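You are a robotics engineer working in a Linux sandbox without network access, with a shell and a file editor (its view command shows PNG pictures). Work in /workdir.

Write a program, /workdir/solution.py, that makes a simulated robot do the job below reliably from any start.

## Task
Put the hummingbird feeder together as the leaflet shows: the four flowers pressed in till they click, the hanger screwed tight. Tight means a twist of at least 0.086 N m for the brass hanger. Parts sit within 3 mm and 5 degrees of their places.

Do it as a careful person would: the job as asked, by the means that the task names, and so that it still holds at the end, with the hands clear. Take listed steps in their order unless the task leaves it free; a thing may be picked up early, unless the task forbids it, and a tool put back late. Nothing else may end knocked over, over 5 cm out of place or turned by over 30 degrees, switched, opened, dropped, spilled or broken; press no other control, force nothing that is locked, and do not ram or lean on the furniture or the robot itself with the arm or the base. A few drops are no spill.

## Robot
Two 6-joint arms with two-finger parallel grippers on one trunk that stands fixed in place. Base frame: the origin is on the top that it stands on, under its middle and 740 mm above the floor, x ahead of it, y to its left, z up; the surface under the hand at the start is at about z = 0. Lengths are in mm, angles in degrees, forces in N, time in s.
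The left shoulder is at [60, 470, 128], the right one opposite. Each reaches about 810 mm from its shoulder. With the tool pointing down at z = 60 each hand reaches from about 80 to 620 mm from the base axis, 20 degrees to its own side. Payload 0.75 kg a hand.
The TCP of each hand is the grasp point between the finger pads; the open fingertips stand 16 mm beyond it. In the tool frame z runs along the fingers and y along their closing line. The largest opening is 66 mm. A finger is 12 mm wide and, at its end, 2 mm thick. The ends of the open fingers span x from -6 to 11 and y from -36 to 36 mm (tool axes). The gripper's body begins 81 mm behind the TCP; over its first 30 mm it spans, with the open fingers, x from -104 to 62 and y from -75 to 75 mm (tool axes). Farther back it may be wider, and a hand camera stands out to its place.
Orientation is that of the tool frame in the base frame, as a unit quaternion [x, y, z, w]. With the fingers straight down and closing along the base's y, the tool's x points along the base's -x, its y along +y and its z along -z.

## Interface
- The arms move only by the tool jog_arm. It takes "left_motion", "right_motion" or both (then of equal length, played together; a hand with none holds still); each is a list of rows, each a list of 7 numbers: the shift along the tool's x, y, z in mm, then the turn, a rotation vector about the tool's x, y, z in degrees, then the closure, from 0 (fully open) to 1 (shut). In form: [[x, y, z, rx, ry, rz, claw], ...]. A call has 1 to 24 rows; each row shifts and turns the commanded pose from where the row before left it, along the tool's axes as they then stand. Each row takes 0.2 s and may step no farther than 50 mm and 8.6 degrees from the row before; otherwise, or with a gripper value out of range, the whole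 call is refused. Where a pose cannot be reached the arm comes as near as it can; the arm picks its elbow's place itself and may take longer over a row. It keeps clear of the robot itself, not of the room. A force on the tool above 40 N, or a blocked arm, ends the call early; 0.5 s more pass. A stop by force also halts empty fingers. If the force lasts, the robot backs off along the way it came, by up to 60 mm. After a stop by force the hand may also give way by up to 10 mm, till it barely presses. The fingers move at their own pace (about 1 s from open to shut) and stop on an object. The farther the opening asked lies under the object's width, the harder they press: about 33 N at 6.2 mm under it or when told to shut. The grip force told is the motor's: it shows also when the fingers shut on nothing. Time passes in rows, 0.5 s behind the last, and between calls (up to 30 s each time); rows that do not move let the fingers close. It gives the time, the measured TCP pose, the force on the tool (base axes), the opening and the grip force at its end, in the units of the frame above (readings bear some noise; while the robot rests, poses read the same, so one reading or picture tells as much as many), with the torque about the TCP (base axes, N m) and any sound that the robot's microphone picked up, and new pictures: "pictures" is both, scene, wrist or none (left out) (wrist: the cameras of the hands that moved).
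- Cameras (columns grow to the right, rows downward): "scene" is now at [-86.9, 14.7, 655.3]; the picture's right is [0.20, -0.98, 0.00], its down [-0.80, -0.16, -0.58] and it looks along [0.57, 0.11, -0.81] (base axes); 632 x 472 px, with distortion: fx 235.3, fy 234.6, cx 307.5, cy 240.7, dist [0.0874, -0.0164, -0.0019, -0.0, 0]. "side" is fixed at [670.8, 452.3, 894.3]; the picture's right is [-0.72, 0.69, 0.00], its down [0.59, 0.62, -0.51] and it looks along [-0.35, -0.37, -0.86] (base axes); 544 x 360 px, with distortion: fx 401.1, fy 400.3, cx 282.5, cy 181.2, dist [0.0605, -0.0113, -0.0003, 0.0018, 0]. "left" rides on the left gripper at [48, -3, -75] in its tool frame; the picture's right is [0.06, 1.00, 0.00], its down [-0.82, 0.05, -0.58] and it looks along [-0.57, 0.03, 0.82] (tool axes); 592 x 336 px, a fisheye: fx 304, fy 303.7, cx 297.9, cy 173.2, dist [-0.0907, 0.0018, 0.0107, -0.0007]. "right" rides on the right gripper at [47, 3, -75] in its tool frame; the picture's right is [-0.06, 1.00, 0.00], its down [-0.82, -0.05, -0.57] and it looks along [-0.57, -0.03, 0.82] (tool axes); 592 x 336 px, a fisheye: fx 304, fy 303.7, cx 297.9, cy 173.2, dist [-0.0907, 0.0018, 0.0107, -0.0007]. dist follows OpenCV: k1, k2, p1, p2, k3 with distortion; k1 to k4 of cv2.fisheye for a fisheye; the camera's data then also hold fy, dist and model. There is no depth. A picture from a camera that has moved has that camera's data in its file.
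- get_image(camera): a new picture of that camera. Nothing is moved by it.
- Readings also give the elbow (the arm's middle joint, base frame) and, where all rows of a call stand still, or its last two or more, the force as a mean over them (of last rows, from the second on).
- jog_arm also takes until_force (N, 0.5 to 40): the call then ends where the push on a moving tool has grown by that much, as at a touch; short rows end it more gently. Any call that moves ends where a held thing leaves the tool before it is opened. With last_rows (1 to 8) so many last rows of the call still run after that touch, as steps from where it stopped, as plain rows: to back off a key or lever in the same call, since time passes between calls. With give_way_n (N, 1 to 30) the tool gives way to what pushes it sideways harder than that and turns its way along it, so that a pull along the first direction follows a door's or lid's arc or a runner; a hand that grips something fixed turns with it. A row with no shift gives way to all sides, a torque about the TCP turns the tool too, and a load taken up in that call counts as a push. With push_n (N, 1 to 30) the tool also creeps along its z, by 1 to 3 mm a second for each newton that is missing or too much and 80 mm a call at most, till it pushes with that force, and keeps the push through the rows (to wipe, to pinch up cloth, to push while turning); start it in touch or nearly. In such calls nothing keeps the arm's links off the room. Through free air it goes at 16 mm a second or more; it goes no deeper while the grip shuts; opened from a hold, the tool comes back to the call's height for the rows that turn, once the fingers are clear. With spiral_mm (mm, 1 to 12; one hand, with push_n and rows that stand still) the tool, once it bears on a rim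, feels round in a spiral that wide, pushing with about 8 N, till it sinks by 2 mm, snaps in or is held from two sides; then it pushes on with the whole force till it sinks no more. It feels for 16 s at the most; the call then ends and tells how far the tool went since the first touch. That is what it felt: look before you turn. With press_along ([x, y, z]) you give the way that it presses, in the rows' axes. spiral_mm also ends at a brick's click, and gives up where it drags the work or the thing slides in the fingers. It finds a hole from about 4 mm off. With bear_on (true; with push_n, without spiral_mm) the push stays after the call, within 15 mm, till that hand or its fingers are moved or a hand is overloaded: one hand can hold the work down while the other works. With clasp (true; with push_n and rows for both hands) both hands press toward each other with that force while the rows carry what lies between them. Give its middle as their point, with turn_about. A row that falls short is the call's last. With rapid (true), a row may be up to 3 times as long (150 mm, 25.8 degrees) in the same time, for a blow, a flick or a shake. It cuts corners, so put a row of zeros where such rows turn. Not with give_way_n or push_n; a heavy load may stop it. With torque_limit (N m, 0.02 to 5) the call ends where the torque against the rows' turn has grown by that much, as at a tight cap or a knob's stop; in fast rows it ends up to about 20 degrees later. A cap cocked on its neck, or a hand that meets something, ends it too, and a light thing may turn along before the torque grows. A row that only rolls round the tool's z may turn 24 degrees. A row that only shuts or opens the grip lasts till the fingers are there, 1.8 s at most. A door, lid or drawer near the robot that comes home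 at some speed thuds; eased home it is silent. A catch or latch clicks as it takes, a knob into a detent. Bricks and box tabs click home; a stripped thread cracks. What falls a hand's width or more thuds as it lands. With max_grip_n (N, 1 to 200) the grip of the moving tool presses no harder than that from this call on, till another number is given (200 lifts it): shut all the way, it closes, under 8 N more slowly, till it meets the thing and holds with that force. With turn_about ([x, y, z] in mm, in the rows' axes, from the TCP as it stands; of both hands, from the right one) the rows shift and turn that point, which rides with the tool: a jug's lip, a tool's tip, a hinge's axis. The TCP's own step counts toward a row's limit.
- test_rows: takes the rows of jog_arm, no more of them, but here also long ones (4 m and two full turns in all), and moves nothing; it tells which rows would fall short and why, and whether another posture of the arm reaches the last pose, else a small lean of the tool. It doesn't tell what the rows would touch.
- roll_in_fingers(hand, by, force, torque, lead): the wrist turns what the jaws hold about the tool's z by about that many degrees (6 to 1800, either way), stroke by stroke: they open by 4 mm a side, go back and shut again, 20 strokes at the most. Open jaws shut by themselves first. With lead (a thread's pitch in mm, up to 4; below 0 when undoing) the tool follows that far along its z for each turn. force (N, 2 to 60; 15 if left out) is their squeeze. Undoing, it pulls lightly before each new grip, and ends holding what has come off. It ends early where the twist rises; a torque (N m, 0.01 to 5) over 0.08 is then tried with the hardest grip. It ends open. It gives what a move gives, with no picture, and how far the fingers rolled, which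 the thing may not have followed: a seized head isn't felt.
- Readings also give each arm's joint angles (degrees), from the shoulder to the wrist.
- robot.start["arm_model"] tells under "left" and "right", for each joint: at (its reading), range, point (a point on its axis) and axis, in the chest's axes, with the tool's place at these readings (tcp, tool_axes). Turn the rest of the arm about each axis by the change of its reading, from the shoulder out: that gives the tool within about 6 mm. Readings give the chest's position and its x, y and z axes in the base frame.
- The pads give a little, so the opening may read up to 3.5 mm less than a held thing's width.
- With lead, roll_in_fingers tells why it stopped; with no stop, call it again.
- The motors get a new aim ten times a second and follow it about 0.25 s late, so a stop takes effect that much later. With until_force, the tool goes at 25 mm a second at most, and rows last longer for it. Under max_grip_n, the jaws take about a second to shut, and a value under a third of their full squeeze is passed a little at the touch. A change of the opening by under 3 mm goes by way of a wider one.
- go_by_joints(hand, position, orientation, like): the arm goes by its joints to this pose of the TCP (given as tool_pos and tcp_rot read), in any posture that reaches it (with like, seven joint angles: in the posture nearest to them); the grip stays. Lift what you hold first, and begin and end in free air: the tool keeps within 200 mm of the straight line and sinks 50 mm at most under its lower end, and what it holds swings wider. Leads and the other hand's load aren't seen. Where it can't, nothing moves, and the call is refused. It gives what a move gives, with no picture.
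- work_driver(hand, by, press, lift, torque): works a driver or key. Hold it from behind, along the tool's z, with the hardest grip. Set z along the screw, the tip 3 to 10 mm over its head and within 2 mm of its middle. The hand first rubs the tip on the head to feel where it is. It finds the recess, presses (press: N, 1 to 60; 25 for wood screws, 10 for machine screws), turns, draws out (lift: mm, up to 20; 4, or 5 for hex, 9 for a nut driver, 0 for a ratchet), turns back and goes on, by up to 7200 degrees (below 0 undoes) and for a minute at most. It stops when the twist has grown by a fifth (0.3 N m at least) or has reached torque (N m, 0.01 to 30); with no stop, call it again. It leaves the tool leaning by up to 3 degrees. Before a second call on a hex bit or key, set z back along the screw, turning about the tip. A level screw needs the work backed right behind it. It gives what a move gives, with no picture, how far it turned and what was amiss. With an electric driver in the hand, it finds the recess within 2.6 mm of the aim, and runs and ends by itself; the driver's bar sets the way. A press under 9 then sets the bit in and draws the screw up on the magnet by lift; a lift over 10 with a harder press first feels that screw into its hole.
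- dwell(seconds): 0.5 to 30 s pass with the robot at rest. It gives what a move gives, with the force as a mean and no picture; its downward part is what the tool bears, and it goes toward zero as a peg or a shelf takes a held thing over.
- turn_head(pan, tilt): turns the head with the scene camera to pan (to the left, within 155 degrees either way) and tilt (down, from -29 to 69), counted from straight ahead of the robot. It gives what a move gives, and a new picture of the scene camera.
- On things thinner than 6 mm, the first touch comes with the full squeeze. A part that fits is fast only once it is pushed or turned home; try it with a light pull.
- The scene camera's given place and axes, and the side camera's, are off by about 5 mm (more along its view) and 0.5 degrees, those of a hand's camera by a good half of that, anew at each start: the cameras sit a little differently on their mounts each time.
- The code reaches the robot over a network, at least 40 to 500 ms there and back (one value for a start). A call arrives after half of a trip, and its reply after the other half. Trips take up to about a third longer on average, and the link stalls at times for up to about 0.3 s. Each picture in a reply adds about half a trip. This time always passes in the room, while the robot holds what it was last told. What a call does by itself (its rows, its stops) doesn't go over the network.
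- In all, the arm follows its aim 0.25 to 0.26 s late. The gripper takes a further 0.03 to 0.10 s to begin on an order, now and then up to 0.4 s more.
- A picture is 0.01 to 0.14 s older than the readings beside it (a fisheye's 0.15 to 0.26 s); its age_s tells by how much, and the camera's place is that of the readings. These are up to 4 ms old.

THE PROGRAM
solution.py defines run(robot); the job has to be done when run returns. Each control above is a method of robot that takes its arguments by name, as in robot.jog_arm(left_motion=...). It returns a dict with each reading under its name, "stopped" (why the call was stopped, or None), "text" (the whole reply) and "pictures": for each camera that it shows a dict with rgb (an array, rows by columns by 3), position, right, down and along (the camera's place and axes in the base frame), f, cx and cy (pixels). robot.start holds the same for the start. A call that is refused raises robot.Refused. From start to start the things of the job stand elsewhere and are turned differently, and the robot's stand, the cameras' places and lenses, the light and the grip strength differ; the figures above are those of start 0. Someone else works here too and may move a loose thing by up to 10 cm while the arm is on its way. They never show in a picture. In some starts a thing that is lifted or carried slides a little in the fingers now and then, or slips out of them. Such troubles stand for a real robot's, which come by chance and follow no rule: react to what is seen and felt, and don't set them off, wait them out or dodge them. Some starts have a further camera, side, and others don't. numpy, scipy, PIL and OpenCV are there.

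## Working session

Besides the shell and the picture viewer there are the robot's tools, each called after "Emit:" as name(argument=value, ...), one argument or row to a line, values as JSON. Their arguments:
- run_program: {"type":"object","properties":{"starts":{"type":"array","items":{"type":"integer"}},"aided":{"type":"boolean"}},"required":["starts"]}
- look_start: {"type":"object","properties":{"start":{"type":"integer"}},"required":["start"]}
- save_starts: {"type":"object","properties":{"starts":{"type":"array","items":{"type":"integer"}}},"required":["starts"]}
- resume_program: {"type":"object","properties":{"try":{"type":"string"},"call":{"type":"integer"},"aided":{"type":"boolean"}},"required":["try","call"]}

Start 0 reads:
clock: 0.0
left_tool_pos: [329.9, 124.4, 225.8]
left_tcp_rot: [0.003, 1.0, 0.009, -0.008]
left_wrist_force: [-0.8, -0.3, 0.4]
left_torque: [0.04, -0.01, -0.01]
left_grip_width: 65.9
left_gripper_force: 0.0
left_joint angles: [52.0, 16.9, 0.0, 67.7, 0.1, 96.7, 51.6]
left_elbow: [147.2, 357.1, 402.0]
right_tool_pos: [274.9, -85.5, 281.0]
right_tcp_rot: [-0.004, 1.0, -0.01, -0.005]
right_wrist_force: [-0.7, -0.1, -0.5]
right_torque: [-0.01, 0.04, -0.01]
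right_grip_width: 66.0
right_gripper_force: 0.0
right_joint angles: [60.8, 20.2, 0.0, 52.0, 0.1, 109.1, 60.3]
right_elbow: [139.3, -331.7, 388.1]
chest position: [0.1, -0.1, 128.1]
chest axes: [[1.0, -0.0002, 0.0], [0.0002, 1.0, 0.0], [0.0, 0.0, 1.0]]
head pan, tilt: [11.4, 54.6]
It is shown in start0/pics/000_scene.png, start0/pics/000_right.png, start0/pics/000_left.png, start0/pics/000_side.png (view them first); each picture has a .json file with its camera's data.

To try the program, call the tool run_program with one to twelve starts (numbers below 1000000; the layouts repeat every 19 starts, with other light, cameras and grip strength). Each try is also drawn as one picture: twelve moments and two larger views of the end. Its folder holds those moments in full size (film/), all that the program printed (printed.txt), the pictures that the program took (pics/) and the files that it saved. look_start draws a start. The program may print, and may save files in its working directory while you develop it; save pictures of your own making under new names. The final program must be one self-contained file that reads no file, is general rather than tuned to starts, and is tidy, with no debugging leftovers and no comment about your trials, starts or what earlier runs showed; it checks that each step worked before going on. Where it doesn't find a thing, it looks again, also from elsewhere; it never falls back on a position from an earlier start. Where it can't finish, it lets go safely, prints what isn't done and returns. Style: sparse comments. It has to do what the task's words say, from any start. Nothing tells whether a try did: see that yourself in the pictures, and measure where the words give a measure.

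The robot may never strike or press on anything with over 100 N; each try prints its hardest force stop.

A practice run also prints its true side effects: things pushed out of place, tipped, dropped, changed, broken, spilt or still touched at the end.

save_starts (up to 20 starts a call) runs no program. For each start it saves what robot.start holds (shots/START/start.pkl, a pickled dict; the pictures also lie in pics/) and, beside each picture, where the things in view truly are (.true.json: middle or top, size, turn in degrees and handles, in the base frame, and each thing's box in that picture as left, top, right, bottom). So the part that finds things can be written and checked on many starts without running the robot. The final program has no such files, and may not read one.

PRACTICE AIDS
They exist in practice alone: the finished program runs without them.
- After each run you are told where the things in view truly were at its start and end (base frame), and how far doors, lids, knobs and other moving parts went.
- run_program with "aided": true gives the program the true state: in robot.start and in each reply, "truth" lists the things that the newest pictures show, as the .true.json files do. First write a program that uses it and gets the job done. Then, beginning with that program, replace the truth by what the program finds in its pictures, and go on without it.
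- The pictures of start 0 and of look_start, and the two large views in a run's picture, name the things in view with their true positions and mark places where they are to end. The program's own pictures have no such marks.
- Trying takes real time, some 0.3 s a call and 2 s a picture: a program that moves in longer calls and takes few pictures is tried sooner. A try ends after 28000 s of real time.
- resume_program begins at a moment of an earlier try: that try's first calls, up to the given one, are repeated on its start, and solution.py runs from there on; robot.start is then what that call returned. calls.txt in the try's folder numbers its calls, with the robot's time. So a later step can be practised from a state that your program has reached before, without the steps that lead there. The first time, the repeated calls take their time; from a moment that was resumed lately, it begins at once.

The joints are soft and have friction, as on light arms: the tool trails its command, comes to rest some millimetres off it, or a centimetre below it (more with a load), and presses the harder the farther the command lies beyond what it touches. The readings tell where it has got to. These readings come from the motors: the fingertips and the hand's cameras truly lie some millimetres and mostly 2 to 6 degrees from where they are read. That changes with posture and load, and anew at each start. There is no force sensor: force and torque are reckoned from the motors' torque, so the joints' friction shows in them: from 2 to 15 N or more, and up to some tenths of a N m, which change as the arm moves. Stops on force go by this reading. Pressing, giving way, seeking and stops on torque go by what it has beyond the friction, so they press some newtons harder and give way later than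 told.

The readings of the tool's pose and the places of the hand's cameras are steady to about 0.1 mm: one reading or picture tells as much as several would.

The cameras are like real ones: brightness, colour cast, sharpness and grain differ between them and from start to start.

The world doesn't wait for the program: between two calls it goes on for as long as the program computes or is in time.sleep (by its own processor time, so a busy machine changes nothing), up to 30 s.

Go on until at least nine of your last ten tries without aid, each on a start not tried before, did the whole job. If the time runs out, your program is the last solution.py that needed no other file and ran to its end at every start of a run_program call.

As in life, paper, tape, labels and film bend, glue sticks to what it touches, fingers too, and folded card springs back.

```bash
cd /workdir; ls -laR . | head -60; cat start0/pics/*.json; nproc; free -g; python3 -c "import cv2, scipy, numpy; print(cv2.__version__, scipy.__version__, numpy.__version__)"
```

```text
.:
total 16
drwxr-xr-x  4 agent agent 4096 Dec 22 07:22 .
drwxr-xr-x 22 root  root  4096 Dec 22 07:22 ..
drwxr-xr-x  2 agent agent 4096 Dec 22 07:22 pics
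drwxr-xr-x  3 agent agent 4096 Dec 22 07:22 start0

./pics:
total 8
drwxr-xr-x 2 agent agent 4096 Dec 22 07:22 .
drwxr-xr-x 4 agent agent 4096 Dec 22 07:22 ..

./start0:
total 12
drwxr-xr-x 3 agent agent 4096 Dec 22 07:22 .
drwxr-xr-x 4 agent agent 4096 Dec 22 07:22 ..
drwxr-xr-x 2 agent agent 4096 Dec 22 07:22 pics

./start0/pics:
total 1176
drwxr-xr-x 2 agent agent   4096 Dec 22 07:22 .
drwxr-xr-x 3 agent agent   4096 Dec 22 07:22 ..
-rw-r--r-- 1 agent agent    272 Jan  1  1970 000_left.json
-rw-r--r-- 1 agent agent 257169 Jan  1  1970 000_left.png
-rw-r--r-- 1 agent agent    272 Jan  1  1970 000_right.json
-rw-r--r-- 1 agent agent 258900 Jan  1  1970 000_right.png
-rw-r--r-- 1 agent agent    270 Jan  1  1970 000_scene.json
-rw-r--r-- 1 agent agent 371578 Jan  1  1970 000_scene.png
-rw-r--r-- 1 agent agent    274 Jan  1  1970 000_side.json
-rw-r--r-- 1 agent agent 283874 Jan  1  1970 000_side.png
{"position": [282.2, 121.0, 302.4], "right": [-0.0542, 0.9984, 0.0171], "down": [0.8266, 0.0353, 0.5616], "along": [0.5601, 0.0445, -0.8272], "f": 304.0, "cx": 297.9, "cy": 173.2, "fy": 303.7, "dist": [-0.0907, 0.0018, 0.0107, -0.0007], "model": "fisheye", "age_s": 0.173}{"position": [228.9, -82.2, 356.1], "right": [0.0515, 0.9985, -0.02], "down": [0.8244, -0.0313, 0.5652], "along": [0.5637, -0.0456, -0.8248], "f": 304.0, "cx": 297.9, "cy": 173.2, "fy": 303.7, "dist": [-0.0907, 0.0018, 0.0107, -0.0007], "model": "fisheye", "age_s": 0.217}{"position": [-86.9, 14.7, 655.3], "right": [0.1976, -0.9803, 0.0], "down": [-0.7989, -0.1611, -0.5795], "along": [0.5681, 0.1145, -0.8149], "f": 235.3, "cx": 307.5, "cy": 240.7, "fy": 234.6, "dist": [0.0874, -0.0164, -0.0019, -0.0, 0], "model": "radial", "age_s": 0.13}{"position": [670.8, 452.3, 894.3], "right": [-0.7245, 0.6892, 0.0], "down":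 [0.5918, 0.6221, -0.5127], "along": [-0.3534, -0.3715, -0.8586], "f": 401.1, "cx": 282.5, "cy": 181.2, "fy": 400.3, "dist": [0.0605, -0.0113, -0.0003, 0.0018, 0], "model": "radial", "age_s": 0.118}2
               total        used        free      shared  buff/cache   available
Mem:               3           0           3           0           0           3
Swap:              0           0           0
4.12.0 1.16.1 2.3.5
```

View /workdir/start0/pics/000_scene.png

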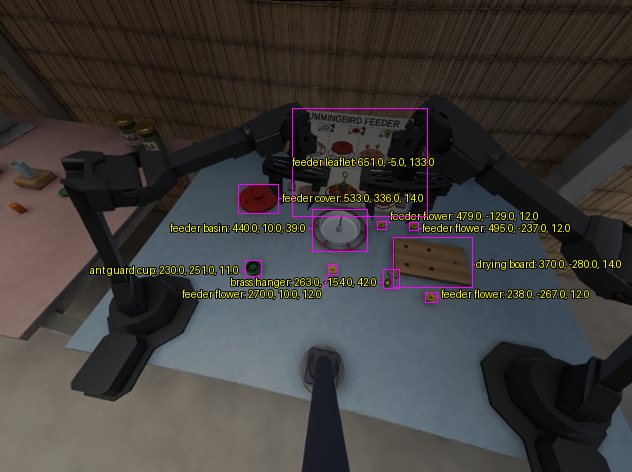

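View /workdir/start0/pics/000_right.png

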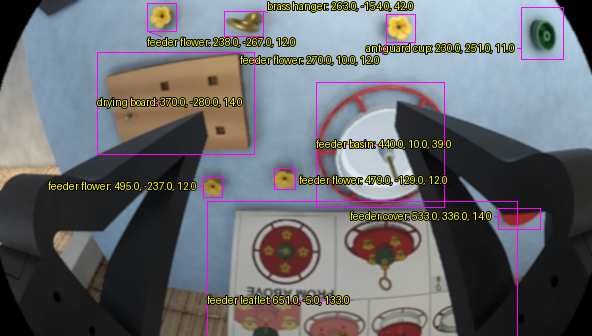

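View /workdir/start0/pics/000_left.png

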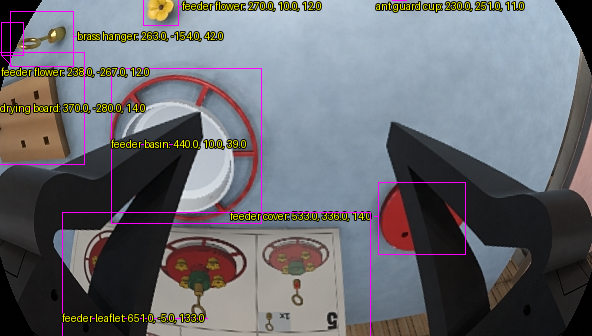

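View /workdir/start0/pics/000_side.png

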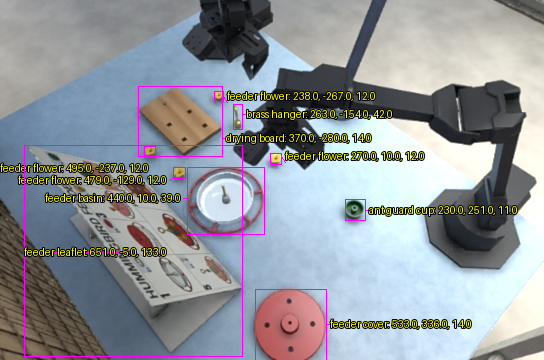

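Emit:
save_starts(
  starts=[0,1,2,3,4,5,6,7,8,9,10,11,12,13,14,15,16,17,18],
)

```text
shots/0: start.pkl, pics/000_scene.true.json, pics/000_right.true.json, pics/000_left.true.json, pics/000_side.true.json
shots/1: start.pkl, pics/000_scene.true.json, pics/000_right.true.json, pics/000_left.true.json, pics/000_side.true.json
shots/2: start.pkl, pics/000_scene.true.json, pics/000_right.true.json, pics/000_left.true.json, pics/000_side.true.json
shots/3: start.pkl, pics/000_scene.true.json, pics/000_right.true.json, pics/000_left.true.json, pics/000_side.true.json
shots/4: start.pkl, pics/000_scene.true.json, pics/000_right.true.json, pics/000_left.true.json, pics/000_side.true.json
shots/5: start.pkl, pics/000_scene.true.json, pics/000_right.true.json, pics/000_left.true.json, pics/000_side.true.json
shots/6: start.pkl, pics/000_scene.true.json, pics/000_right.true.json, pics/000_left.true.json, pics/000_side.true.json
shots/7: start.pkl, pics/000_scene.true.json, pics/000_right.true.json, pics/000_left.true.json, pics/000_side.true.json
shots/8: start.pkl, pics/000_scene.true.json, pics/000_right.true.json, pics/000_left.true.json, pics/000_side.true.json
shots/9: start.pkl, pics/000_scene.true.json, pics/000_right.true.json, pics/000_left.true.json, pics/000_side.true.json
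shots/10: start.pkl, pics/000_scene.true.json, pics/000_right.true.json, pics/000_left.true.json, pics/000_side.true.json
shots/11: start.pkl, pics/000_scene.true.json, pics/000_right.true.json, pics/000_left.true.json, pics/000_side.true.json
shots/12: start.pkl, pics/000_scene.true.json, pics/000_right.true.json, pics/000_left.true.json, pics/000_side.true.json
shots/13: start.pkl, pics/000_scene.true.json, pics/000_right.true.json, pics/000_left.true.json, pics/000_side.true.json
shots/14: start.pkl, pics/000_scene.true.json, pics/000_right.true.json, pics/000_left.true.json, pics/000_side.true.json
shots/15: start.pkl, pics/000_scene.true.json, pics/000_right.true.json, pics/000_left.true.json, pics/000_side.true.json
shots/16: start.pkl, pics/000_scene.true.json, pics/000_right.true.json, pics/000_left.true.json, pics/000_side.true.json
shots/17: start.pkl, pics/000_scene.true.json, pics/000_right.true.json, pics/000_left.true.json, pics/000_side.true.json
shots/18: start.pkl, pics/000_scene.true.json, pics/000_right.true.json, pics/000_left.true.json, pics/000_side.true.json
```

```bash
cd /workdir; ls -R shots/0; cat shots/0/pics/000_scene.true.json; python3 -c "
import pickle
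s=pickle.load(open('shots/0/start.pkl','rb'))
for k,v in s.items():
    if k=='pictures':
        for c,p in v.items(): print(c,{a:(b if a!='rgb' else b.shape) for a,b in p.items()})
    else: print(k,':',v)
"
```

```text
shots/0:
pics
start.pkl

shots/0/pics:
000_left.json
000_left.png
000_left.true.json
000_right.json
000_right.png
000_right.true.json
000_scene.json
000_scene.png
000_scene.true.json
000_side.json
000_side.png
000_side.true.json
{"time_s": 0.0, "things": [{"name": "feeder basin", "centre": [440.0, 10.0, 39.0], "size": [190.0, 187.0, 78.0], "yaw": 91.0, "tilt": 0, "foot_top_z": [0.0, 78.0], "box": [312, 209, 367, 251]}, {"name": "feeder cover", "centre": [533.0, 336.0, 14.0], "size": [153.0, 153.0, 28.0], "yaw": -132.0, "tilt": 0, "foot_top_z": [0.0, 28.0], "box": [238, 184, 278, 213]}, {"name": "ant guard cup", "centre": [230.0, 251.0, 11.0], "size": [48.0, 48.0, 22.0], "yaw": 48.0, "tilt": 0, "foot_top_z": [0.0, 22.0], "box": [245, 260, 261, 276]}, {"name": "brass hanger", "centre": [263.0, -154.0, 42.0], "size": [36.0, 19.0, 83.0], "yaw": -116.0, "tilt": 0, "foot_top_z": [0.0, 83.0], "box": [383, 269, 399, 288]}, {"name": "feeder flower", "centre": [495.0, -237.0, 12.0], "size": [28.0, 28.0, 24.0], "yaw": -26.0, "tilt": 0, "foot_top_z": [0.0, 24.0], "box": [409, 222, 418, 230]}, {"name": "feeder flower", "centre": [479.0, -129.0, 12.0], "size": [28.0, 28.0, 24.0], "yaw": 141.0, "tilt": 0, "foot_top_z": [0.0, 24.0], "box": [377, 221, 386, 229]}, {"name": "feeder flower", "centre": [270.0, 10.0, 12.0], "size": [28.0, 28.0, 24.0], "yaw": -39.0, "tilt": 0, "foot_top_z": [0.0, 24.0], "box": [328, 264, 337, 274]}, {"name": "feeder flower", "centre": [238.0, -267.0, 12.0], "size": [28.0, 28.0, 24.0], "yaw": 150.0, "tilt": 0, "foot_top_z": [0.0, 24.0], "box":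 [425, 292, 437, 302]}, {"name": "drying board", "centre": [370.0, -280.0, 14.0], "size": [210.0, 130.0, 28.0], "yaw": -90.0, "tilt": 0, "foot_top_z": [0.0, 28.0], "box": [393, 237, 472, 287]}, {"name": "feeder leaflet", "centre": [651.0, -5.0, 133.0], "size": [420.0, 193.0, 265.0], "yaw": -90.0, "tilt": 0, "foot_top_z": [0.0, 265.0], "box": [292, 108, 427, 216]}]}stopped : None
text : clock: 0.0
left_tool_pos: [329.9, 124.4, 225.8]
left_tcp_rot: [0.003, 1.0, 0.009, -0.008]
left_wrist_force: [-0.8, -0.3, 0.4]
left_torque: [0.04, -0.01, -0.01]
left_grip_width: 65.9
left_gripper_force: 0.0
left_joint angles: [52.0, 16.9, 0.0, 67.7, 0.1, 96.7, 51.6]
left_elbow: [147.2, 357.1, 402.0]
right_tool_pos: [274.9, -85.5, 281.0]
right_tcp_rot: [-0.004, 1.0, -0.01, -0.005]
right_wrist_force: [-0.7, -0.1, -0.5]
right_torque: [-0.01, 0.04, -0.01]
right_grip_width: 66.0
right_gripper_force: 0.0
right_joint angles: [60.8, 20.2, 0.0, 52.0, 0.1, 109.1, 60.3]
right_elbow: [139.3, -331.7, 388.1]
chest position: [0.1, -0.1, 128.1]
chest axes: [[1.0, -0.0002, 0.0], [0.0002, 1.0, 0.0], [0.0, 0.0, 1.0]]
head pan, tilt: [11.4, 54.6]
clock : 0.0
left_tool_pos : [329.9, 124.4, 225.8]
left_tcp_rot : [0.003, 1.0, 0.009, -0.008]
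left_wrist_force : [-0.8, -0.3, 0.4]
left_torque : [0.04, -0.01, -0.01]
left_grip_width : 65.9
left_gripper_force : 0.0
left_joint angles : [52.0, 16.9, 0.0, 67.7, 0.1, 96.7, 51.6]
left_elbow : [147.2, 357.1, 402.0]
right_tool_pos : [274.9, -85.5, 281.0]
right_tcp_rot : [-0.004, 1.0, -0.01, -0.005]
right_wrist_force : [-0.7, -0.1, -0.5]
right_torque : [-0.01, 0.04, -0.01]
right_grip_width : 66.0
right_gripper_force : 0.0
right_joint angles : [60.8, 20.2, 0.0, 52.0, 0.1, 109.1, 60.3]
right_elbow : [139.3, -331.7, 388.1]
chest position : [0.1, -0.1, 128.1]
chest axes : [[1.0, -0.0002, 0.0], [0.0002, 1.0, 0.0], [0.0, 0.0, 1.0]]
head pan, tilt : [11.4, 54.6]
scene {'position': array([-86.9,  14.7, 655.3]), 'right': array([ 0.1976, -0.9803,  0.    ]), 'down': array([-0.7989, -0.1611, -0.5795]), 'along': array([ 0.5681,  0.1145, -0.8149]), 'f': 235.3, 'cx': 307.5, 'cy': 240.7, 'fy': 234.6, 'dist': array([ 0.0874, -0.0164, -0.0019, -0.    ,  0.    ]), 'model': 'radial', 'age_s': 0.13, 'rgb': (472, 632, 3)}
right {'position': array([228.9, -82.2, 356.1]), 'right': array([ 0.0515,  0.9985, -0.02  ]), 'down': array([ 0.8244, -0.0313,  0.5652]), 'along': array([ 0.5637, -0.0456, -0.8248]), 'f': 304.0, 'cx': 297.9, 'cy': 173.2, 'fy': 303.7, 'dist': array([-0.0907,  0.0018,  0.0107, -0.0007]), 'model': 'fisheye', 'age_s': 0.217, 'rgb': (336, 592, 3)}
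left {'position': array([282.2, 121. , 302.4]), 'right': array([-0.0542,  0.9984,  0.0171]), 'down': array([0.8266, 0.0353, 0.5616]), 'along': array([ 0.5601,  0.0445, -0.8272]), 'f': 304.0, 'cx': 297.9, 'cy': 173.2, 'fy': 303.7, 'dist': array([-0.0907,  0.0018,  0.0107, -0.0007]), 'model': 'fisheye', 'age_s': 0.173, 'rgb': (336, 592, 3)}
side {'position': array([670.8, 452.3, 894.3]), 'right': array([-0.7245,  0.6892,  0.    ]), 'down': array([ 0.5918,  0.6221, -0.5127]), 'along': array([-0.3534, -0.3715, -0.8586]), 'f': 401.1, 'cx': 282.5, 'cy': 181.2, 'fy': 400.3, 'dist': array([ 0.0605, -0.0113, -0.0003,  0.0018,  0.    ]), 'model': 'radial', 'age_s': 0.118, 'rgb': (360, 544, 3)}
arm_model : {'left': {'at': [51.98, 16.94, 0.0, 67.71, 0.12, 96.67, 51.62], 'range': [[-175.0, 175.0], [-104.0, 70.0], [0.0, 0.0], [2.0, 178.0], [-175.0, 175.0], [-105.0, 126.0], [-175.0, 175.0]], 'point': [[60.0, 470.0, -48.0], [60.0, 470.0, 0.0], [60.0, 470.0, 0.0], [148.9, 356.3, 269.7], [271.6, 199.4, 288.3], [332.9, 121.0, 297.6], [331.3, 122.7, 192.9]], 'axis': [[0.0, 0.0, -1.0], [0.7877, 0.616, 0.0], [0.0, 0.0, 0.0], [0.7877, 0.616, 0.0], [-0.6133, 0.7843, -0.0932], [0.7879, 0.6158, -0.0021], [0.0158, -0.0169, 0.9997]], 'slides': [False, False, False, False, False, False, False], 'tcp': [329.9, 124.3, 97.9], 'tool_axes': [[-0.9999, 0.0055, 0.0151], [0.0057, 0.9998, 0.0168], [-0.015, 0.0169, -0.9997]]}, 'right': {'at': [60.76, 20.21, 0.0, 51.98, 0.08, 109.08, 60.29], 'range': [[-175.0, 175.0], [-104.0, 70.0], [0.0, 0.0], [2.0, 178.0], [-175.0, 175.0], [-105.0, 126.0], [-175.0, 175.0]], 'point': [[60.0, -470.0, -48.0], [60.0, -470.0, 0.0], [60.0, -470.0, 0.0], [137.9, -330.8, 261.0], [230.9, -164.6, 322.1], [277.5, -81.6, 352.7], [276.2, -83.5, 248.0]], 'axis': [[0.0, 0.0, 1.0], [-0.8726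, 0.4885, 0.0], [0.0, 0.0, 0.0], [-0.8726, 0.4885, 0.0], [0.4651, 0.8308, 0.3058], [-0.8728, 0.4881, 0.0013], [-0.0119, -0.0187, -0.9998]], 'slides': [False, False, False, False, False, False, False], 'tcp': [275.1, -85.3, 153.0], 'tool_axes': [[-0.9999, -0.0078, 0.0113], [-0.008, 0.9998, -0.0186], [-0.0111, -0.0187, -0.9998]]}}
```

```bash
cd /workdir; cat > summ.py <<'E'
import pickle, json, glob
for i in range(19):
    s=pickle.load(open(f'shots/{i}/start.pkl','rb'))
    print('---',i, list(s['pictures']), s['left_tool_pos'], s['right_tool_pos'], s['head pan, tilt'], s['chest position'], s['pictures']['scene']['position'], s['arm_model']['left']['point'][1], s['pictures']['scene']['rgb'].shape, s['pictures']['left']['rgb'].shape)
    th={}
    for f in glob.glob(f'shots/{i}/pics/*.true.json'):
        for t in json.load(open(f))['things']:
            th[(t['name'],tuple(t['centre']))]=t
    for k,t in sorted(th.items()):
        print('   ',t['name'],t['centre'],t['size'],t['yaw'],t['tilt'],t['foot_top_z'],{a:b for a,b in t.items() if a not in('name','centre','size','yaw','tilt','foot_top_z','box')} or '')
E
python3 summ.py
```

```text
--- 0 ['scene', 'right', 'left', 'side'] [329.9, 124.4, 225.8] [274.9, -85.5, 281.0] [11.4, 54.6] [0.1, -0.1, 128.1] [-86.9  14.7 655.3] [60.0, 470.0, 0.0] (472, 632, 3) (336, 592, 3)
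    ant guard cup [230.0, 251.0, 11.0] [48.0, 48.0, 22.0] 48.0 0 [0.0, 22.0] 
    brass hanger [263.0, -154.0, 42.0] [36.0, 19.0, 83.0] -116.0 0 [0.0, 83.0] 
    drying board [370.0, -280.0, 14.0] [210.0, 130.0, 28.0] -90.0 0 [0.0, 28.0] 
    feeder basin [440.0, 10.0, 39.0] [190.0, 187.0, 78.0] 91.0 0 [0.0, 78.0] 
    feeder cover [533.0, 336.0, 14.0] [153.0, 153.0, 28.0] -132.0 0 [0.0, 28.0] 
    feeder flower [238.0, -267.0, 12.0] [28.0, 28.0, 24.0] 150.0 0 [0.0, 24.0] 
    feeder flower [270.0, 10.0, 12.0] [28.0, 28.0, 24.0] -39.0 0 [0.0, 24.0] 
    feeder flower [479.0, -129.0, 12.0] [28.0, 28.0, 24.0] 141.0 0 [0.0, 24.0] 
    feeder flower [495.0, -237.0, 12.0] [28.0, 28.0, 24.0] -26.0 0 [0.0, 24.0] 
    feeder leaflet [651.0, -5.0, 133.0] [420.0, 193.0, 265.0] -90.0 0 [0.0, 265.0] 
--- 1 ['scene', 'right', 'left', 'side'] [338.6, 100.4, 225.7] [318.1, -151.5, 226.8] [21.4, 56.8] [-0.0, 0.0, 128.0] [-92.9  26.4 652.4] [60.0, 470.0, 0.0] (472, 632, 3) (336, 592, 3)
    ant guard cup [132.0, 141.0, 11.0] [48.0, 48.0, 22.0] 136.0 0 [0.0, 22.0] 
    brass hanger [245.0, -99.0, 42.0] [36.0, 19.0, 83.0] -54.0 0 [0.0, 83.0] 
    drying board [370.0, -180.0, 14.0] [210.0, 130.0, 28.0] -90.0 0 [0.0, 28.0] 
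    feeder basin [351.0, 80.0, 39.0] [190.0, 187.0, 78.0] -38.0 0 [0.0, 78.0] 
    feeder cover [306.0, 442.0, 14.0] [153.0, 153.0, 28.0] -125.0 0 [0.0, 28.0] 
    feeder flower [241.0, -183.0, 12.0] [28.0, 28.0, 24.0] -17.0 0 [0.0, 24.0] 
    feeder flower [479.0, -273.0, 12.0] [28.0, 28.0, 24.0] 165.0 0 [0.0, 24.0] 
    feeder flower [499.0, -217.0, 12.0] [28.0, 28.0, 24.0] 159.0 0 [0.0, 24.0] 
    feeder flower [534.0, -28.0, 12.0] [28.0, 28.0, 24.0] -167.0 0 [0.0, 24.0] 
    feeder leaflet [641.0, 309.0, 133.0] [420.0, 193.0, 265.0] -86.0 0 [0.0, 265.0] 
--- 2 ['scene', 'right', 'left', 'side'] [331.2, 121.6, 248.4] [320.2, -146.9, 226.7] [12.5, 57.4] [-0.0, 0.1, 127.8] [-90.2  15.5 651.7] [60.0, 470.0, 0.0] (472, 632, 3) (336, 592, 3)
    ant guard cup [376.0, 285.0, 11.0] [48.0, 48.0, 22.0] -107.0 0 [0.0, 22.0] 
    brass hanger [400.0, -278.0, 58.0] [36.0, 19.0, 83.0] 50.0 0 [16.0, 99.0] 
    drying board [370.0, -180.0, 14.0] [210.0, 130.0, 28.0] -90.0 0 [0.0, 28.0] 
    feeder basin [402.0, 85.0, 39.0] [190.0, 187.0, 78.0] -21.0 0 [0.0, 78.0] 
    feeder cover [413.0, 483.0, 14.0] [153.0, 153.0, 28.0] 17.0 0 [0.0, 28.0] 
    feeder flower [211.0, -93.0, 12.0] [28.0, 28.0, 24.0] 151.0 0 [0.0, 24.0] 
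    feeder flower [248.0, -258.0, 12.0] [28.0, 28.0, 24.0] -168.0 180 [0.0, 24.0] 
    feeder flower [253.0, -342.0, 12.0] [28.0, 28.0, 24.0] 149.0 0 [0.0, 24.0] 
    feeder flower [496.0, -118.0, 12.0] [28.0, 28.0, 24.0] 142.0 0 [0.0, 24.0] 
    feeder leaflet [675.0, 286.0, 133.0] [420.0, 193.0, 265.0] -93.0 0 [0.0, 265.0] 
--- 3 ['scene', 'right', 'left', 'side'] [321.8, 146.1, 227.0] [331.3, -117.4, 226.0] [13.4, 53.5] [-0.3, -0.1, 127.9] [-86.4  17.6 656.6] [60.0, 470.0, 0.0] (472, 632, 3) (336, 592, 3)
    ant guard cup [229.0, 131.0, 11.0] [48.0, 48.0, 22.0] -50.0 0 [0.0, 22.0] 
    brass hanger [492.0, -130.0, 58.0] [36.0, 19.0, 83.0] -130.0 0 [16.0, 99.0] 
    drying board [429.0, -213.0, 14.0] [210.0, 130.0, 28.0] -112.0 0 [0.0, 28.0] 
    feeder basin [412.0, 108.0, 39.0] [190.0, 187.0, 78.0] 106.0 0 [0.0, 78.0] 
    feeder cover [366.0, 336.0, 14.0] [153.0, 153.0, 28.0] -11.0 0 [0.0, 28.0] 
    feeder flower [176.0, -215.0, 12.0] [28.0, 28.0, 24.0] -58.0 0 [0.0, 24.0] 
    feeder flower [196.0, 10.0, 12.0] [28.0, 28.0, 24.0] 7.0 0 [0.0, 24.0] 
    feeder flower [249.0, 30.0, 12.0] [28.0, 28.0, 24.0] -80.0 0 [0.0, 24.0] 
    feeder flower [481.0, -51.0, 12.0] [28.0, 28.0, 24.0] 12.0 0 [0.0, 24.0] 
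    feeder leaflet [679.0, 279.0, 133.0] [420.0, 193.0, 265.0] -86.0 0 [0.0, 265.0] 
--- 4 ['scene', 'right', 'left', 'side'] [328.9, 130.2, 274.5] [309.4, -170.4, 227.0] [-0.5, 56.8] [-0.1, 0.1, 128.0] [-8.790e+01 -6.000e-01  6.524e+02] [60.0, 470.0, 0.0] (472, 632, 3) (336, 592, 3)
    ant guard cup [195.0, 213.0, 11.0] [48.0, 48.0, 22.0] -179.0 0 [0.0, 22.0] 
    brass hanger [321.0, -431.0, 7.0] [36.0, 19.0, 83.0] -8.0 96 [-7.0, 21.0] 
    drying board [351.0, -271.0, 14.0] [210.0, 130.0, 28.0] -89.0 0 [0.0, 28.0] 
    feeder basin [379.0, 40.0, 39.0] [190.0, 187.0, 78.0] -40.0 0 [0.0, 78.0] 
    feeder cover [366.0, 303.0, 14.0] [153.0, 153.0, 28.0] -106.0 0 [0.0, 28.0] 
    feeder flower [174.0, -216.0, 12.0] [28.0, 28.0, 24.0] -8.0 0 [0.0, 24.0] 
    feeder flower [200.0, -162.0, 12.0] [28.0, 28.0, 24.0] 3.0 0 [0.0, 24.0] 
    feeder flower [458.0, -152.0, 12.0] [28.0, 28.0, 24.0] 34.0 0 [0.0, 24.0] 
    feeder flower [488.0, -372.0, 12.0] [28.0, 28.0, 24.0] -152.0 0 [0.0, 24.0] 
    feeder leaflet [709.0, 126.0, 133.0] [420.0, 193.0, 265.0] -89.0 0 [0.0, 265.0] 
--- 5 ['scene', 'right', 'left', 'side'] [330.0, 124.1, 225.9] [321.0, -147.3, 274.7] [10.6, 49.0] [-0.0, -0.1, 127.8] [-81.   14.8 662.9] [60.0, 470.0, 0.0] (472, 632, 3) (336, 592, 3)
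    ant guard cup [256.0, 344.0, 11.0] [48.0, 48.0, 22.0] 160.0 0 [0.0, 22.0] 
    brass hanger [382.0, -141.0, 58.0] [36.0, 19.0, 83.0] 88.0 0 [16.0, 99.0] 
    drying board [352.0, -197.0, 14.0] [210.0, 130.0, 28.0] -95.0 0 [0.0, 28.0] 
    feeder basin [372.0, 87.0, 39.0] [190.0, 187.0, 78.0] 138.0 0 [0.0, 78.0] 
    feeder cover [456.0, 388.0, 14.0] [153.0, 153.0, 28.0] -61.0 0 [0.0, 28.0] 
    feeder flower [238.0, -177.0, 12.0] [28.0, 28.0, 24.0] 126.0 180 [0.0, 24.0] 
    feeder flower [460.0, -356.0, 12.0] [28.0, 28.0, 24.0] -163.0 0 [0.0, 24.0] 
    feeder flower [499.0, -267.0, 12.0] [28.0, 28.0, 24.0] -137.0 0 [0.0, 24.0] 
    feeder flower [503.0, -161.0, 12.0] [28.0, 28.0, 24.0] 90.0 0 [0.0, 24.0] 
    feeder leaflet [692.0, 228.0, 133.0] [420.0, 193.0, 265.0] -94.0 0 [0.0, 265.0] 
--- 6 ['scene', 'right', 'left', 'side'] [348.7, 50.8, 225.1] [363.9, -333.4, 286.8] [2.6, 53.7] [0.0, -0.1, 128.0] [-84.6   3.5 656.4] [60.0, 470.0, 0.0] (472, 632, 3) (336, 592, 3)
    ant guard cup [154.0, 179.0, 11.0] [48.0, 48.0, 22.0] 168.0 0 [0.0, 22.0] 
    brass hanger [209.0, -300.0, 42.0] [36.0, 19.0, 83.0] 160.0 0 [0.0, 83.0] 
    drying board [320.0, -330.0, 14.0] [210.0, 130.0, 28.0] -90.0 0 [0.0, 28.0] 
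    feeder basin [402.0, -95.0, 39.0] [190.0, 187.0, 78.0] 88.0 0 [0.0, 78.0] 
    feeder cover [380.0, 143.0, 14.0] [153.0, 153.0, 28.0] 132.0 0 [0.0, 28.0] 
    feeder flower [211.0, -140.0, 12.0] [28.0, 28.0, 24.0] 142.0 0 [0.0, 24.0] 
    feeder flower [262.0, -198.0, 12.0] [28.0, 28.0, 24.0] -69.0 0 [0.0, 24.0] 
    feeder flower [428.0, -288.0, 12.0] [28.0, 28.0, 24.0] -46.0 0 [0.0, 24.0] 
    feeder flower [481.0, -364.0, 12.0] [28.0, 28.0, 24.0] -77.0 0 [0.0, 24.0] 
    feeder leaflet [618.0, -67.0, 133.0] [420.0, 193.0, 265.0] -92.0 0 [0.0, 265.0] 
--- 7 ['scene', 'right', 'left', 'side'] [314.7, 160.9, 226.9] [280.2, -63.5, 266.8] [20.5, 63.1] [0.1, -0.1, 128.2] [-99.6  22.5 644.8] [60.0, 470.0, 0.0] (472, 632, 3) (336, 592, 3)
    ant guard cup [143.0, 259.0, 11.0] [48.0, 48.0, 22.0] 160.0 0 [0.0, 22.0] 
    brass hanger [237.0, -204.0, 58.0] [36.0, 19.0, 83.0] 92.0 0 [16.0, 99.0] 
    drying board [283.0, -272.0, 14.0] [210.0, 130.0, 28.0] -90.0 0 [0.0, 28.0] 
    feeder basin [218.0, 49.0, 39.0] [190.0, 187.0, 78.0] -102.0 0 [0.0, 78.0] 
    feeder cover [316.0, 280.0, 14.0] [153.0, 153.0, 28.0] -101.0 0 [0.0, 28.0] 
    feeder flower [240.0, -124.0, 12.0] [28.0, 28.0, 24.0] 91.0 0 [0.0, 24.0] 
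    feeder flower [384.0, 0.0, 12.0] [28.0, 28.0, 24.0] 168.0 0 [0.0, 24.0] 
    feeder flower [409.0, -61.0, 12.0] [28.0, 28.0, 24.0] 84.0 0 [0.0, 24.0] 
    feeder flower [547.0, -119.0, 12.0] [28.0, 28.0, 24.0] 24.0 0 [0.0, 24.0] 
    feeder leaflet [584.0, 268.0, 133.0] [420.0, 193.0, 265.0] -86.0 0 [0.0, 265.0] 
--- 8 ['scene', 'right', 'left', 'side'] [319.9, 151.7, 278.1] [325.0, -135.9, 226.7] [7.3, 56.6] [0.0, 0.1, 128.0] [-86.7   9.4 650.4] [60.0, 470.0, 0.0] (472, 632, 3) (336, 592, 3)
    ant guard cup [204.0, 234.0, 11.0] [48.0, 48.0, 22.0] -2.0 0 [0.0, 22.0] 
    brass hanger [411.0, -219.0, 58.0] [36.0, 19.0, 83.0] 21.0 0 [16.0, 99.0] 
    drying board [370.0, -180.0, 14.0] [210.0, 130.0, 28.0] -90.0 0 [0.0, 28.0] 
    feeder basin [444.0, 166.0, 39.0] [190.0, 187.0, 78.0] -71.0 0 [0.0, 78.0] 
    feeder cover [345.0, 431.0, 14.0] [153.0, 153.0, 28.0] -59.0 0 [0.0, 28.0] 
    feeder flower [128.0, -64.0, 12.0] [28.0, 28.0, 24.0] -155.0 0 [0.0, 24.0] 
    feeder flower [373.0, -383.0, 12.0] [28.0, 28.0, 24.0] -146.0 0 [0.0, 24.0] 
    feeder flower [389.0, 11.0, 12.0] [28.0, 28.0, 24.0] 12.0 0 [0.0, 24.0] 
    feeder flower [530.0, -27.0, 12.0] [28.0, 28.0, 24.0] 88.0 0 [0.0, 24.0] 
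    feeder leaflet [704.0, 168.0, 133.0] [420.0, 193.0, 265.0] -85.0 0 [0.0, 265.0] 
--- 9 ['scene', 'right', 'left', 'side'] [339.6, 95.7, 225.3] [306.2, -175.9, 253.9] [11.7, 62.5] [0.0, 0.0, 127.9] [-96.   13.2 645.5] [60.0, 470.0, 0.0] (472, 632, 3) (336, 592, 3)
    ant guard cup [224.0, 36.0, 11.0] [48.0, 48.0, 22.0] 179.0 0 [0.0, 22.0] 
    brass hanger [490.0, -255.0, 42.0] [36.0, 19.0, 83.0] -160.0 0 [0.0, 83.0] 
    drying board [370.0, -280.0, 14.0] [210.0, 130.0, 28.0] -90.0 0 [0.0, 28.0] 
    feeder basin [391.0, 4.0, 39.0] [190.0, 187.0, 78.0] 167.0 0 [0.0, 78.0] 
    feeder cover [192.0, 300.0, 14.0] [153.0, 153.0, 28.0] 137.0 0 [0.0, 28.0] 
    feeder flower [150.0, -229.0, 12.0] [28.0, 28.0, 24.0] -36.0 0 [0.0, 24.0] 
    feeder flower [214.0, -115.0, 12.0] [28.0, 28.0, 24.0] -31.0 0 [0.0, 24.0] 
    feeder flower [362.0, -145.0, 12.0] [28.0, 28.0, 24.0] 90.0 0 [0.0, 24.0] 
    feeder flower [480.0, -183.0, 12.0] [28.0, 28.0, 24.0] 129.0 0 [0.0, 24.0] 
    feeder leaflet [702.0, 88.0, 133.0] [420.0, 193.0, 265.0] -88.0 0 [0.0, 265.0] 
--- 10 ['scene', 'right', 'left', 'side'] [310.2, 169.7, 272.5] [336.1, -101.3, 226.1] [12.0, 62.4] [-0.1, -0.1, 128.0] [-95.9  13.6 645.6] [60.0, 470.0, 0.0] (472, 632, 3) (336, 592, 3)
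    ant guard cup [107.0, 106.0, 11.0] [48.0, 48.0, 22.0] -176.0 0 [0.0, 22.0] 
    brass hanger [265.0, -272.0, 42.0] [36.0, 19.0, 83.0] 140.0 0 [0.0, 83.0] 
    drying board [370.0, -180.0, 14.0] [210.0, 130.0, 28.0] -90.0 0 [0.0, 28.0] 
    feeder basin [364.0, 141.0, 39.0] [190.0, 187.0, 78.0] 79.0 0 [0.0, 78.0] 
    feeder cover [356.0, 435.0, 14.0] [153.0, 153.0, 28.0] 165.0 0 [0.0, 28.0] 
    feeder flower [279.0, -37.0, 12.0] [28.0, 28.0, 24.0] -86.0 0 [0.0, 24.0] 
    feeder flower [291.0, -66.0, 11.0] [28.0, 28.0, 24.0] 11.0 75 [-9.0, 31.0] 
    feeder flower [466.0, -219.0, 12.0] [28.0, 28.0, 24.0] -164.0 0 [0.0, 24.0] 
    feeder flower [491.0, -27.0, 12.0] [28.0, 28.0, 24.0] 52.0 0 [0.0, 24.0] 
    feeder leaflet [679.0, 297.0, 133.0] [420.0, 193.0, 265.0] -88.0 0 [0.0, 265.0] 
--- 11 ['scene', 'right', 'left', 'side'] [306.0, 178.1, 282.5] [269.7, -100.1, 271.6] [5.9, 53.4] [-0.0, -0.0, 127.9] [-84.6   7.8 656.7] [60.0, 470.0, 0.0] (472, 632, 3) (336, 592, 3)
    ant guard cup [156.0, 196.0, 11.0] [48.0, 48.0, 22.0] 71.0 0 [0.0, 22.0] 
    brass hanger [485.0, -234.0, 58.0] [36.0, 19.0, 83.0] -126.0 0 [16.0, 99.0] 
    drying board [431.0, -217.0, 14.0] [210.0, 130.0, 28.0] -99.0 0 [0.0, 28.0] 
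    feeder basin [433.0, 145.0, 39.0] [190.0, 187.0, 78.0] 83.0 0 [0.0, 78.0] 
    feeder cover [390.0, 398.0, 14.0] [153.0, 153.0, 28.0] -159.0 0 [0.0, 28.0] 
    feeder flower [174.0, -168.0, 12.0] [28.0, 28.0, 24.0] -87.0 0 [0.0, 24.0] 
    feeder flower [265.0, -308.0, 12.0] [28.0, 28.0, 24.0] 59.0 0 [0.0, 24.0] 
    feeder flower [266.0, -10.0, 12.0] [28.0, 28.0, 24.0] -16.0 0 [0.0, 24.0] 
    feeder flower [353.0, -30.0, 12.0] [28.0, 28.0, 24.0] -146.0 0 [0.0, 24.0] 
    feeder leaflet [705.0, 127.0, 133.0] [420.0, 193.0, 265.0] -92.0 0 [0.0, 265.0] 
--- 12 ['scene', 'right', 'left', 'side'] [287.2, 208.4, 305.6] [349.1, -38.4, 225.2] [8.5, 65.0] [0.1, 0.0, 128.0] [-97.7   9.4 640.8] [60.0, 470.0, 0.0] (472, 632, 3) (336, 592, 3)
    ant guard cup [158.0, 284.0, 11.0] [48.0, 48.0, 22.0] -44.0 0 [0.0, 22.0] 
    brass hanger [189.0, -114.0, 58.0] [36.0, 19.0, 83.0] -100.0 0 [16.0, 99.0] 
    drying board [188.0, -184.0, 14.0] [210.0, 130.0, 28.0] -92.0 0 [0.0, 28.0] 
    feeder basin [188.0, 85.0, 39.0] [190.0, 187.0, 78.0] -94.0 0 [0.0, 78.0] 
    feeder cover [296.0, 356.0, 14.0] [153.0, 153.0, 28.0] 4.0 0 [0.0, 28.0] 
    feeder flower [137.0, -300.0, 12.0] [28.0, 28.0, 24.0] -11.0 0 [0.0, 24.0] 
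    feeder flower [305.0, -188.0, 12.0] [28.0, 28.0, 24.0] 166.0 0 [0.0, 24.0] 
    feeder flower [356.0, 9.0, 12.0] [28.0, 28.0, 24.0] 140.0 0 [0.0, 24.0] 
    feeder flower [423.0, -194.0, 12.0] [28.0, 28.0, 24.0] -106.0 0 [0.0, 24.0] 
    feeder leaflet [532.0, 138.0, 133.0] [420.0, 193.0, 265.0] -88.0 0 [0.0, 265.0] 
--- 13 ['scene', 'right', 'left', 'side'] [318.8, 152.2, 226.9] [318.0, -154.0, 254.7] [6.4, 55.2] [0.1, 0.1, 128.0] [-86.5   8.2 654.4] [60.0, 470.0, 0.0] (472, 632, 3) (336, 592, 3)
    ant guard cup [211.0, 311.0, 11.0] [48.0, 48.0, 22.0] 120.0 0 [0.0, 22.0] 
    brass hanger [408.0, -320.0, 42.0] [36.0, 19.0, 83.0] 164.0 0 [0.0, 83.0] 
    drying board [370.0, -180.0, 14.0] [210.0, 130.0, 28.0] -90.0 0 [0.0, 28.0] 
    feeder basin [313.0, 139.0, 39.0] [190.0, 187.0, 78.0] 23.0 0 [0.0, 78.0] 
    feeder cover [491.0, 415.0, 14.0] [153.0, 153.0, 28.0] -10.0 0 [0.0, 28.0] 
    feeder flower [251.0, -240.0, 12.0] [28.0, 28.0, 24.0] -22.0 0 [0.0, 24.0] 
    feeder flower [301.0, -316.0, 11.0] [28.0, 28.0, 24.0] 151.0 74 [-11.0, 33.0] 
    feeder flower [516.0, -50.0, 12.0] [28.0, 28.0, 24.0] -75.0 0 [0.0, 24.0] 
    feeder flower [537.0, 72.0, 12.0] [28.0, 28.0, 24.0] -102.0 0 [0.0, 24.0] 
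    feeder leaflet [712.0, 185.0, 133.0] [420.0, 193.0, 265.0] -90.0 0 [0.0, 265.0] 
--- 14 ['scene', 'right', 'left', 'side'] [296.3, 194.4, 288.8] [282.2, -54.3, 258.4] [16.5, 61.6] [-0.2, -0.1, 127.9] [-96.3  18.9 646.6] [60.0, 470.0, 0.0] (472, 632, 3) (336, 592, 3)
    ant guard cup [106.0, 206.0, 11.0] [48.0, 48.0, 22.0] 146.0 0 [0.0, 22.0] 
    brass hanger [277.0, -41.0, 42.0] [36.0, 19.0, 83.0] 111.0 0 [0.0, 83.0] 
    drying board [370.0, -180.0, 14.0] [210.0, 130.0, 28.0] -90.0 0 [0.0, 28.0] 
    feeder basin [391.0, 140.0, 39.0] [190.0, 187.0, 78.0] -47.0 0 [0.0, 78.0] 
    feeder cover [333.0, 458.0, 14.0] [153.0, 153.0, 28.0] 11.0 0 [0.0, 28.0] 
    feeder flower [480.0, -291.0, 12.0] [28.0, 28.0, 24.0] -19.0 0 [0.0, 24.0] 
    feeder flower [522.0, -113.0, 12.0] [28.0, 28.0, 24.0] 160.0 0 [0.0, 24.0] 
    feeder flower [536.0, -268.0, 12.0] [28.0, 28.0, 24.0] 14.0 0 [0.0, 24.0] 
    feeder flower [552.0, -35.0, 12.0] [28.0, 28.0, 24.0] -150.0 0 [0.0, 24.0] 
--- 15 ['scene', 'right', 'left', 'side'] [321.8, 145.9, 226.7] [323.3, -138.5, 226.4] [17.8, 55.8] [-0.0, -0.1, 128.0] [-90.2  22.4 653.7] [60.0, 470.0, 0.0] (472, 632, 3) (336, 592, 3)
    ant guard cup [160.0, 174.0, 11.0] [48.0, 48.0, 22.0] -150.0 0 [0.0, 22.0] 
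    brass hanger [235.0, -156.0, 42.0] [36.0, 19.0, 83.0] -8.0 0 [0.0, 83.0] 
    drying board [466.0, -121.0, 14.0] [210.0, 130.0, 28.0] -85.0 0 [0.0, 28.0] 
    feeder basin [422.0, 172.0, 39.0] [190.0, 187.0, 78.0] 172.0 0 [0.0, 78.0] 
    feeder cover [256.0, 422.0, 14.0] [153.0, 153.0, 28.0] 160.0 0 [0.0, 28.0] 
    feeder flower [211.0, -212.0, 12.0] [28.0, 28.0, 24.0] 140.0 0 [0.0, 24.0] 
    feeder flower [305.0, -54.0, 12.0] [28.0, 28.0, 24.0] 5.0 0 [0.0, 24.0] 
    feeder flower [442.0, -315.0, 12.0] [28.0, 28.0, 24.0] 79.0 0 [0.0, 24.0] 
    feeder flower [555.0, -47.0, 11.0] [28.0, 28.0, 24.0] 31.0 74 [-11.0, 33.0] 
    feeder leaflet [672.0, 231.0, 133.0] [420.0, 193.0, 265.0] -91.0 0 [0.0, 265.0] 
--- 16 ['scene', 'right', 'left', 'side'] [319.8, 149.1, 226.6] [326.0, -132.3, 226.1] [2.5, 57.1] [-0.1, 0.1, 127.9] [-87.3   3.2 650.5] [60.0, 470.0, 0.0] (472, 632, 3) (336, 592, 3)
    ant guard cup [195.0, 350.0, 11.0] [48.0, 48.0, 22.0] -38.0 0 [0.0, 22.0] 
    brass hanger [204.0, -259.0, 7.0] [36.0, 19.0, 83.0] 124.0 96 [-7.0, 21.0] 
    drying board [320.0, -230.0, 14.0] [210.0, 130.0, 28.0] -90.0 0 [0.0, 28.0] 
    feeder basin [270.0, 27.0, 39.0] [190.0, 187.0, 78.0] -166.0 0 [0.0, 78.0] 
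    feeder cover [366.0, 266.0, 14.0] [153.0, 153.0, 28.0] 25.0 0 [0.0, 28.0] 
    feeder flower [114.0, -92.0, 12.0] [28.0, 28.0, 24.0] -85.0 0 [0.0, 24.0] 
    feeder flower [383.0, -393.0, 12.0] [28.0, 28.0, 24.0] -28.0 0 [0.0, 24.0] 
    feeder flower [504.0, -111.0, 12.0] [28.0, 28.0, 24.0] -17.0 0 [0.0, 24.0] 
    feeder flower [521.0, -314.0, 12.0] [28.0, 28.0, 24.0] -24.0 0 [0.0, 24.0] 
    feeder leaflet [666.0, 159.0, 133.0] [420.0, 193.0, 265.0] -91.0 0 [0.0, 265.0] 
--- 17 ['scene', 'right', 'left', 'side'] [281.8, 215.2, 313.5] [339.9, -89.0, 225.6] [9.5, 59.6] [0.1, 0.2, 127.9] [-92.1  11.4 648.9] [60.0, 470.0, 0.0] (472, 632, 3) (336, 592, 3)
    ant guard cup [108.0, 98.0, 11.0] [48.0, 48.0, 22.0] -137.0 0 [0.0, 22.0] 
    brass hanger [222.0, -244.0, 42.0] [36.0, 19.0, 83.0] -62.0 0 [0.0, 83.0] 
    drying board [320.0, -230.0, 14.0] [210.0, 130.0, 28.0] -90.0 0 [0.0, 28.0] 
    feeder basin [362.0, 161.0, 39.0] [190.0, 187.0, 78.0] -167.0 0 [0.0, 78.0] 
    feeder cover [296.0, 410.0, 14.0] [153.0, 153.0, 28.0] -29.0 0 [0.0, 28.0] 
    feeder flower [129.0, -28.0, 12.0] [28.0, 28.0, 24.0] -161.0 0 [0.0, 24.0] 
    feeder flower [297.0, -4.0, 12.0] [28.0, 28.0, 24.0] 53.0 0 [0.0, 24.0] 
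    feeder flower [429.0, -167.0, 12.0] [28.0, 28.0, 24.0] 6.0 0 [0.0, 24.0] 
    feeder flower [487.0, -356.0, 12.0] [28.0, 28.0, 24.0] 152.0 0 [0.0, 24.0] 
    feeder leaflet [643.0, 196.0, 133.0] [420.0, 193.0, 265.0] -86.0 0 [0.0, 265.0] 
--- 18 ['scene', 'right', 'left', 'side'] [394.3, 468.9, 201.9] [251.4, -335.1, 352.5] [-7.0, 68.8] [-0.1, 0.2, 128.0] [-103.2   -6.9  638.9] [60.0, 470.0, 0.0] (472, 632, 3) (336, 592, 3)
    ant guard cup [34.0, 245.0, 11.0] [48.0, 48.0, 22.0] 120.0 0 [0.0, 22.0] 
    brass hanger [86.0, -261.0, 42.0] [36.0, 19.0, 83.0] -109.0 0 [0.0, 83.0] 
    canning jar [570.0, 800.0, 59.0] [78.0, 74.0, 118.0] -101.0 0 [0.0, 118.0] 
    drying board [220.0, -330.0, 14.0] [210.0, 130.0, 28.0] -90.0 0 [0.0, 28.0] 
    feeder basin [269.0, -67.0, 39.0] [190.0, 187.0, 78.0] 87.0 0 [0.0, 78.0] 
    feeder cover [311.0, 308.0, 14.0] [153.0, 153.0, 28.0] 20.0 0 [0.0, 28.0] 
    feeder flower [127.0, -329.0, 12.0] [28.0, 28.0, 24.0] 104.0 0 [0.0, 24.0] 
    feeder flower [290.0, -525.0, 12.0] [28.0, 28.0, 24.0] 124.0 0 [0.0, 24.0] 
    feeder flower [364.0, -371.0, 12.0] [28.0, 28.0, 24.0] -20.0 0 [0.0, 24.0] 
    feeder flower [420.0, -307.0, 12.0] [28.0, 28.0, 24.0] -126.0 0 [0.0, 24.0] 
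```

```bash
cd /workdir; cat > mont.py <<'E'
import sys, cv2, numpy as np
def mont(files, cols, out, scale=1.0, crop=None):
    ims=[]
    for f in files:
        im=cv2.imread(f) if isinstance(f,str) else f
        if crop: im=im[crop[1]:crop[3],crop[0]:crop[2]]
        im=cv2.resize(im,None,fx=scale,fy=scale,interpolation=cv2.INTER_CUBIC if scale>1 else cv2.INTER_AREA)
        if isinstance(f,str): cv2.putText(im,'/'.join(f.split('/')[-3:]).replace('pics/',''),(3,12),0,0.4,(0,255,255),1)
        ims.append(im)
    h=max(i.shape[0] for i in ims); w=max(i.shape[1] for i in ims)
    rows=(len(ims)+cols-1)//cols
    M=np.zeros((rows*h,cols*w,3),np.uint8)
    for k,i in enumerate(ims):
        M[k//cols*h:k//cols*h+i.shape[0],k%cols*w:k%cols*w+i.shape[1]]=i
    cv2.imwrite(out,M)
if __name__=='__main__':
    mont(sys.argv[4:],int(sys.argv[2]),sys.argv[1],float(sys.argv[3]))
E
mkdir -p v; python3 mont.py v/a.png 3 1 shots/{0,1,2,4,5,10,12,14,18}/pics/000_scene.png
```

```text
(no output)
```

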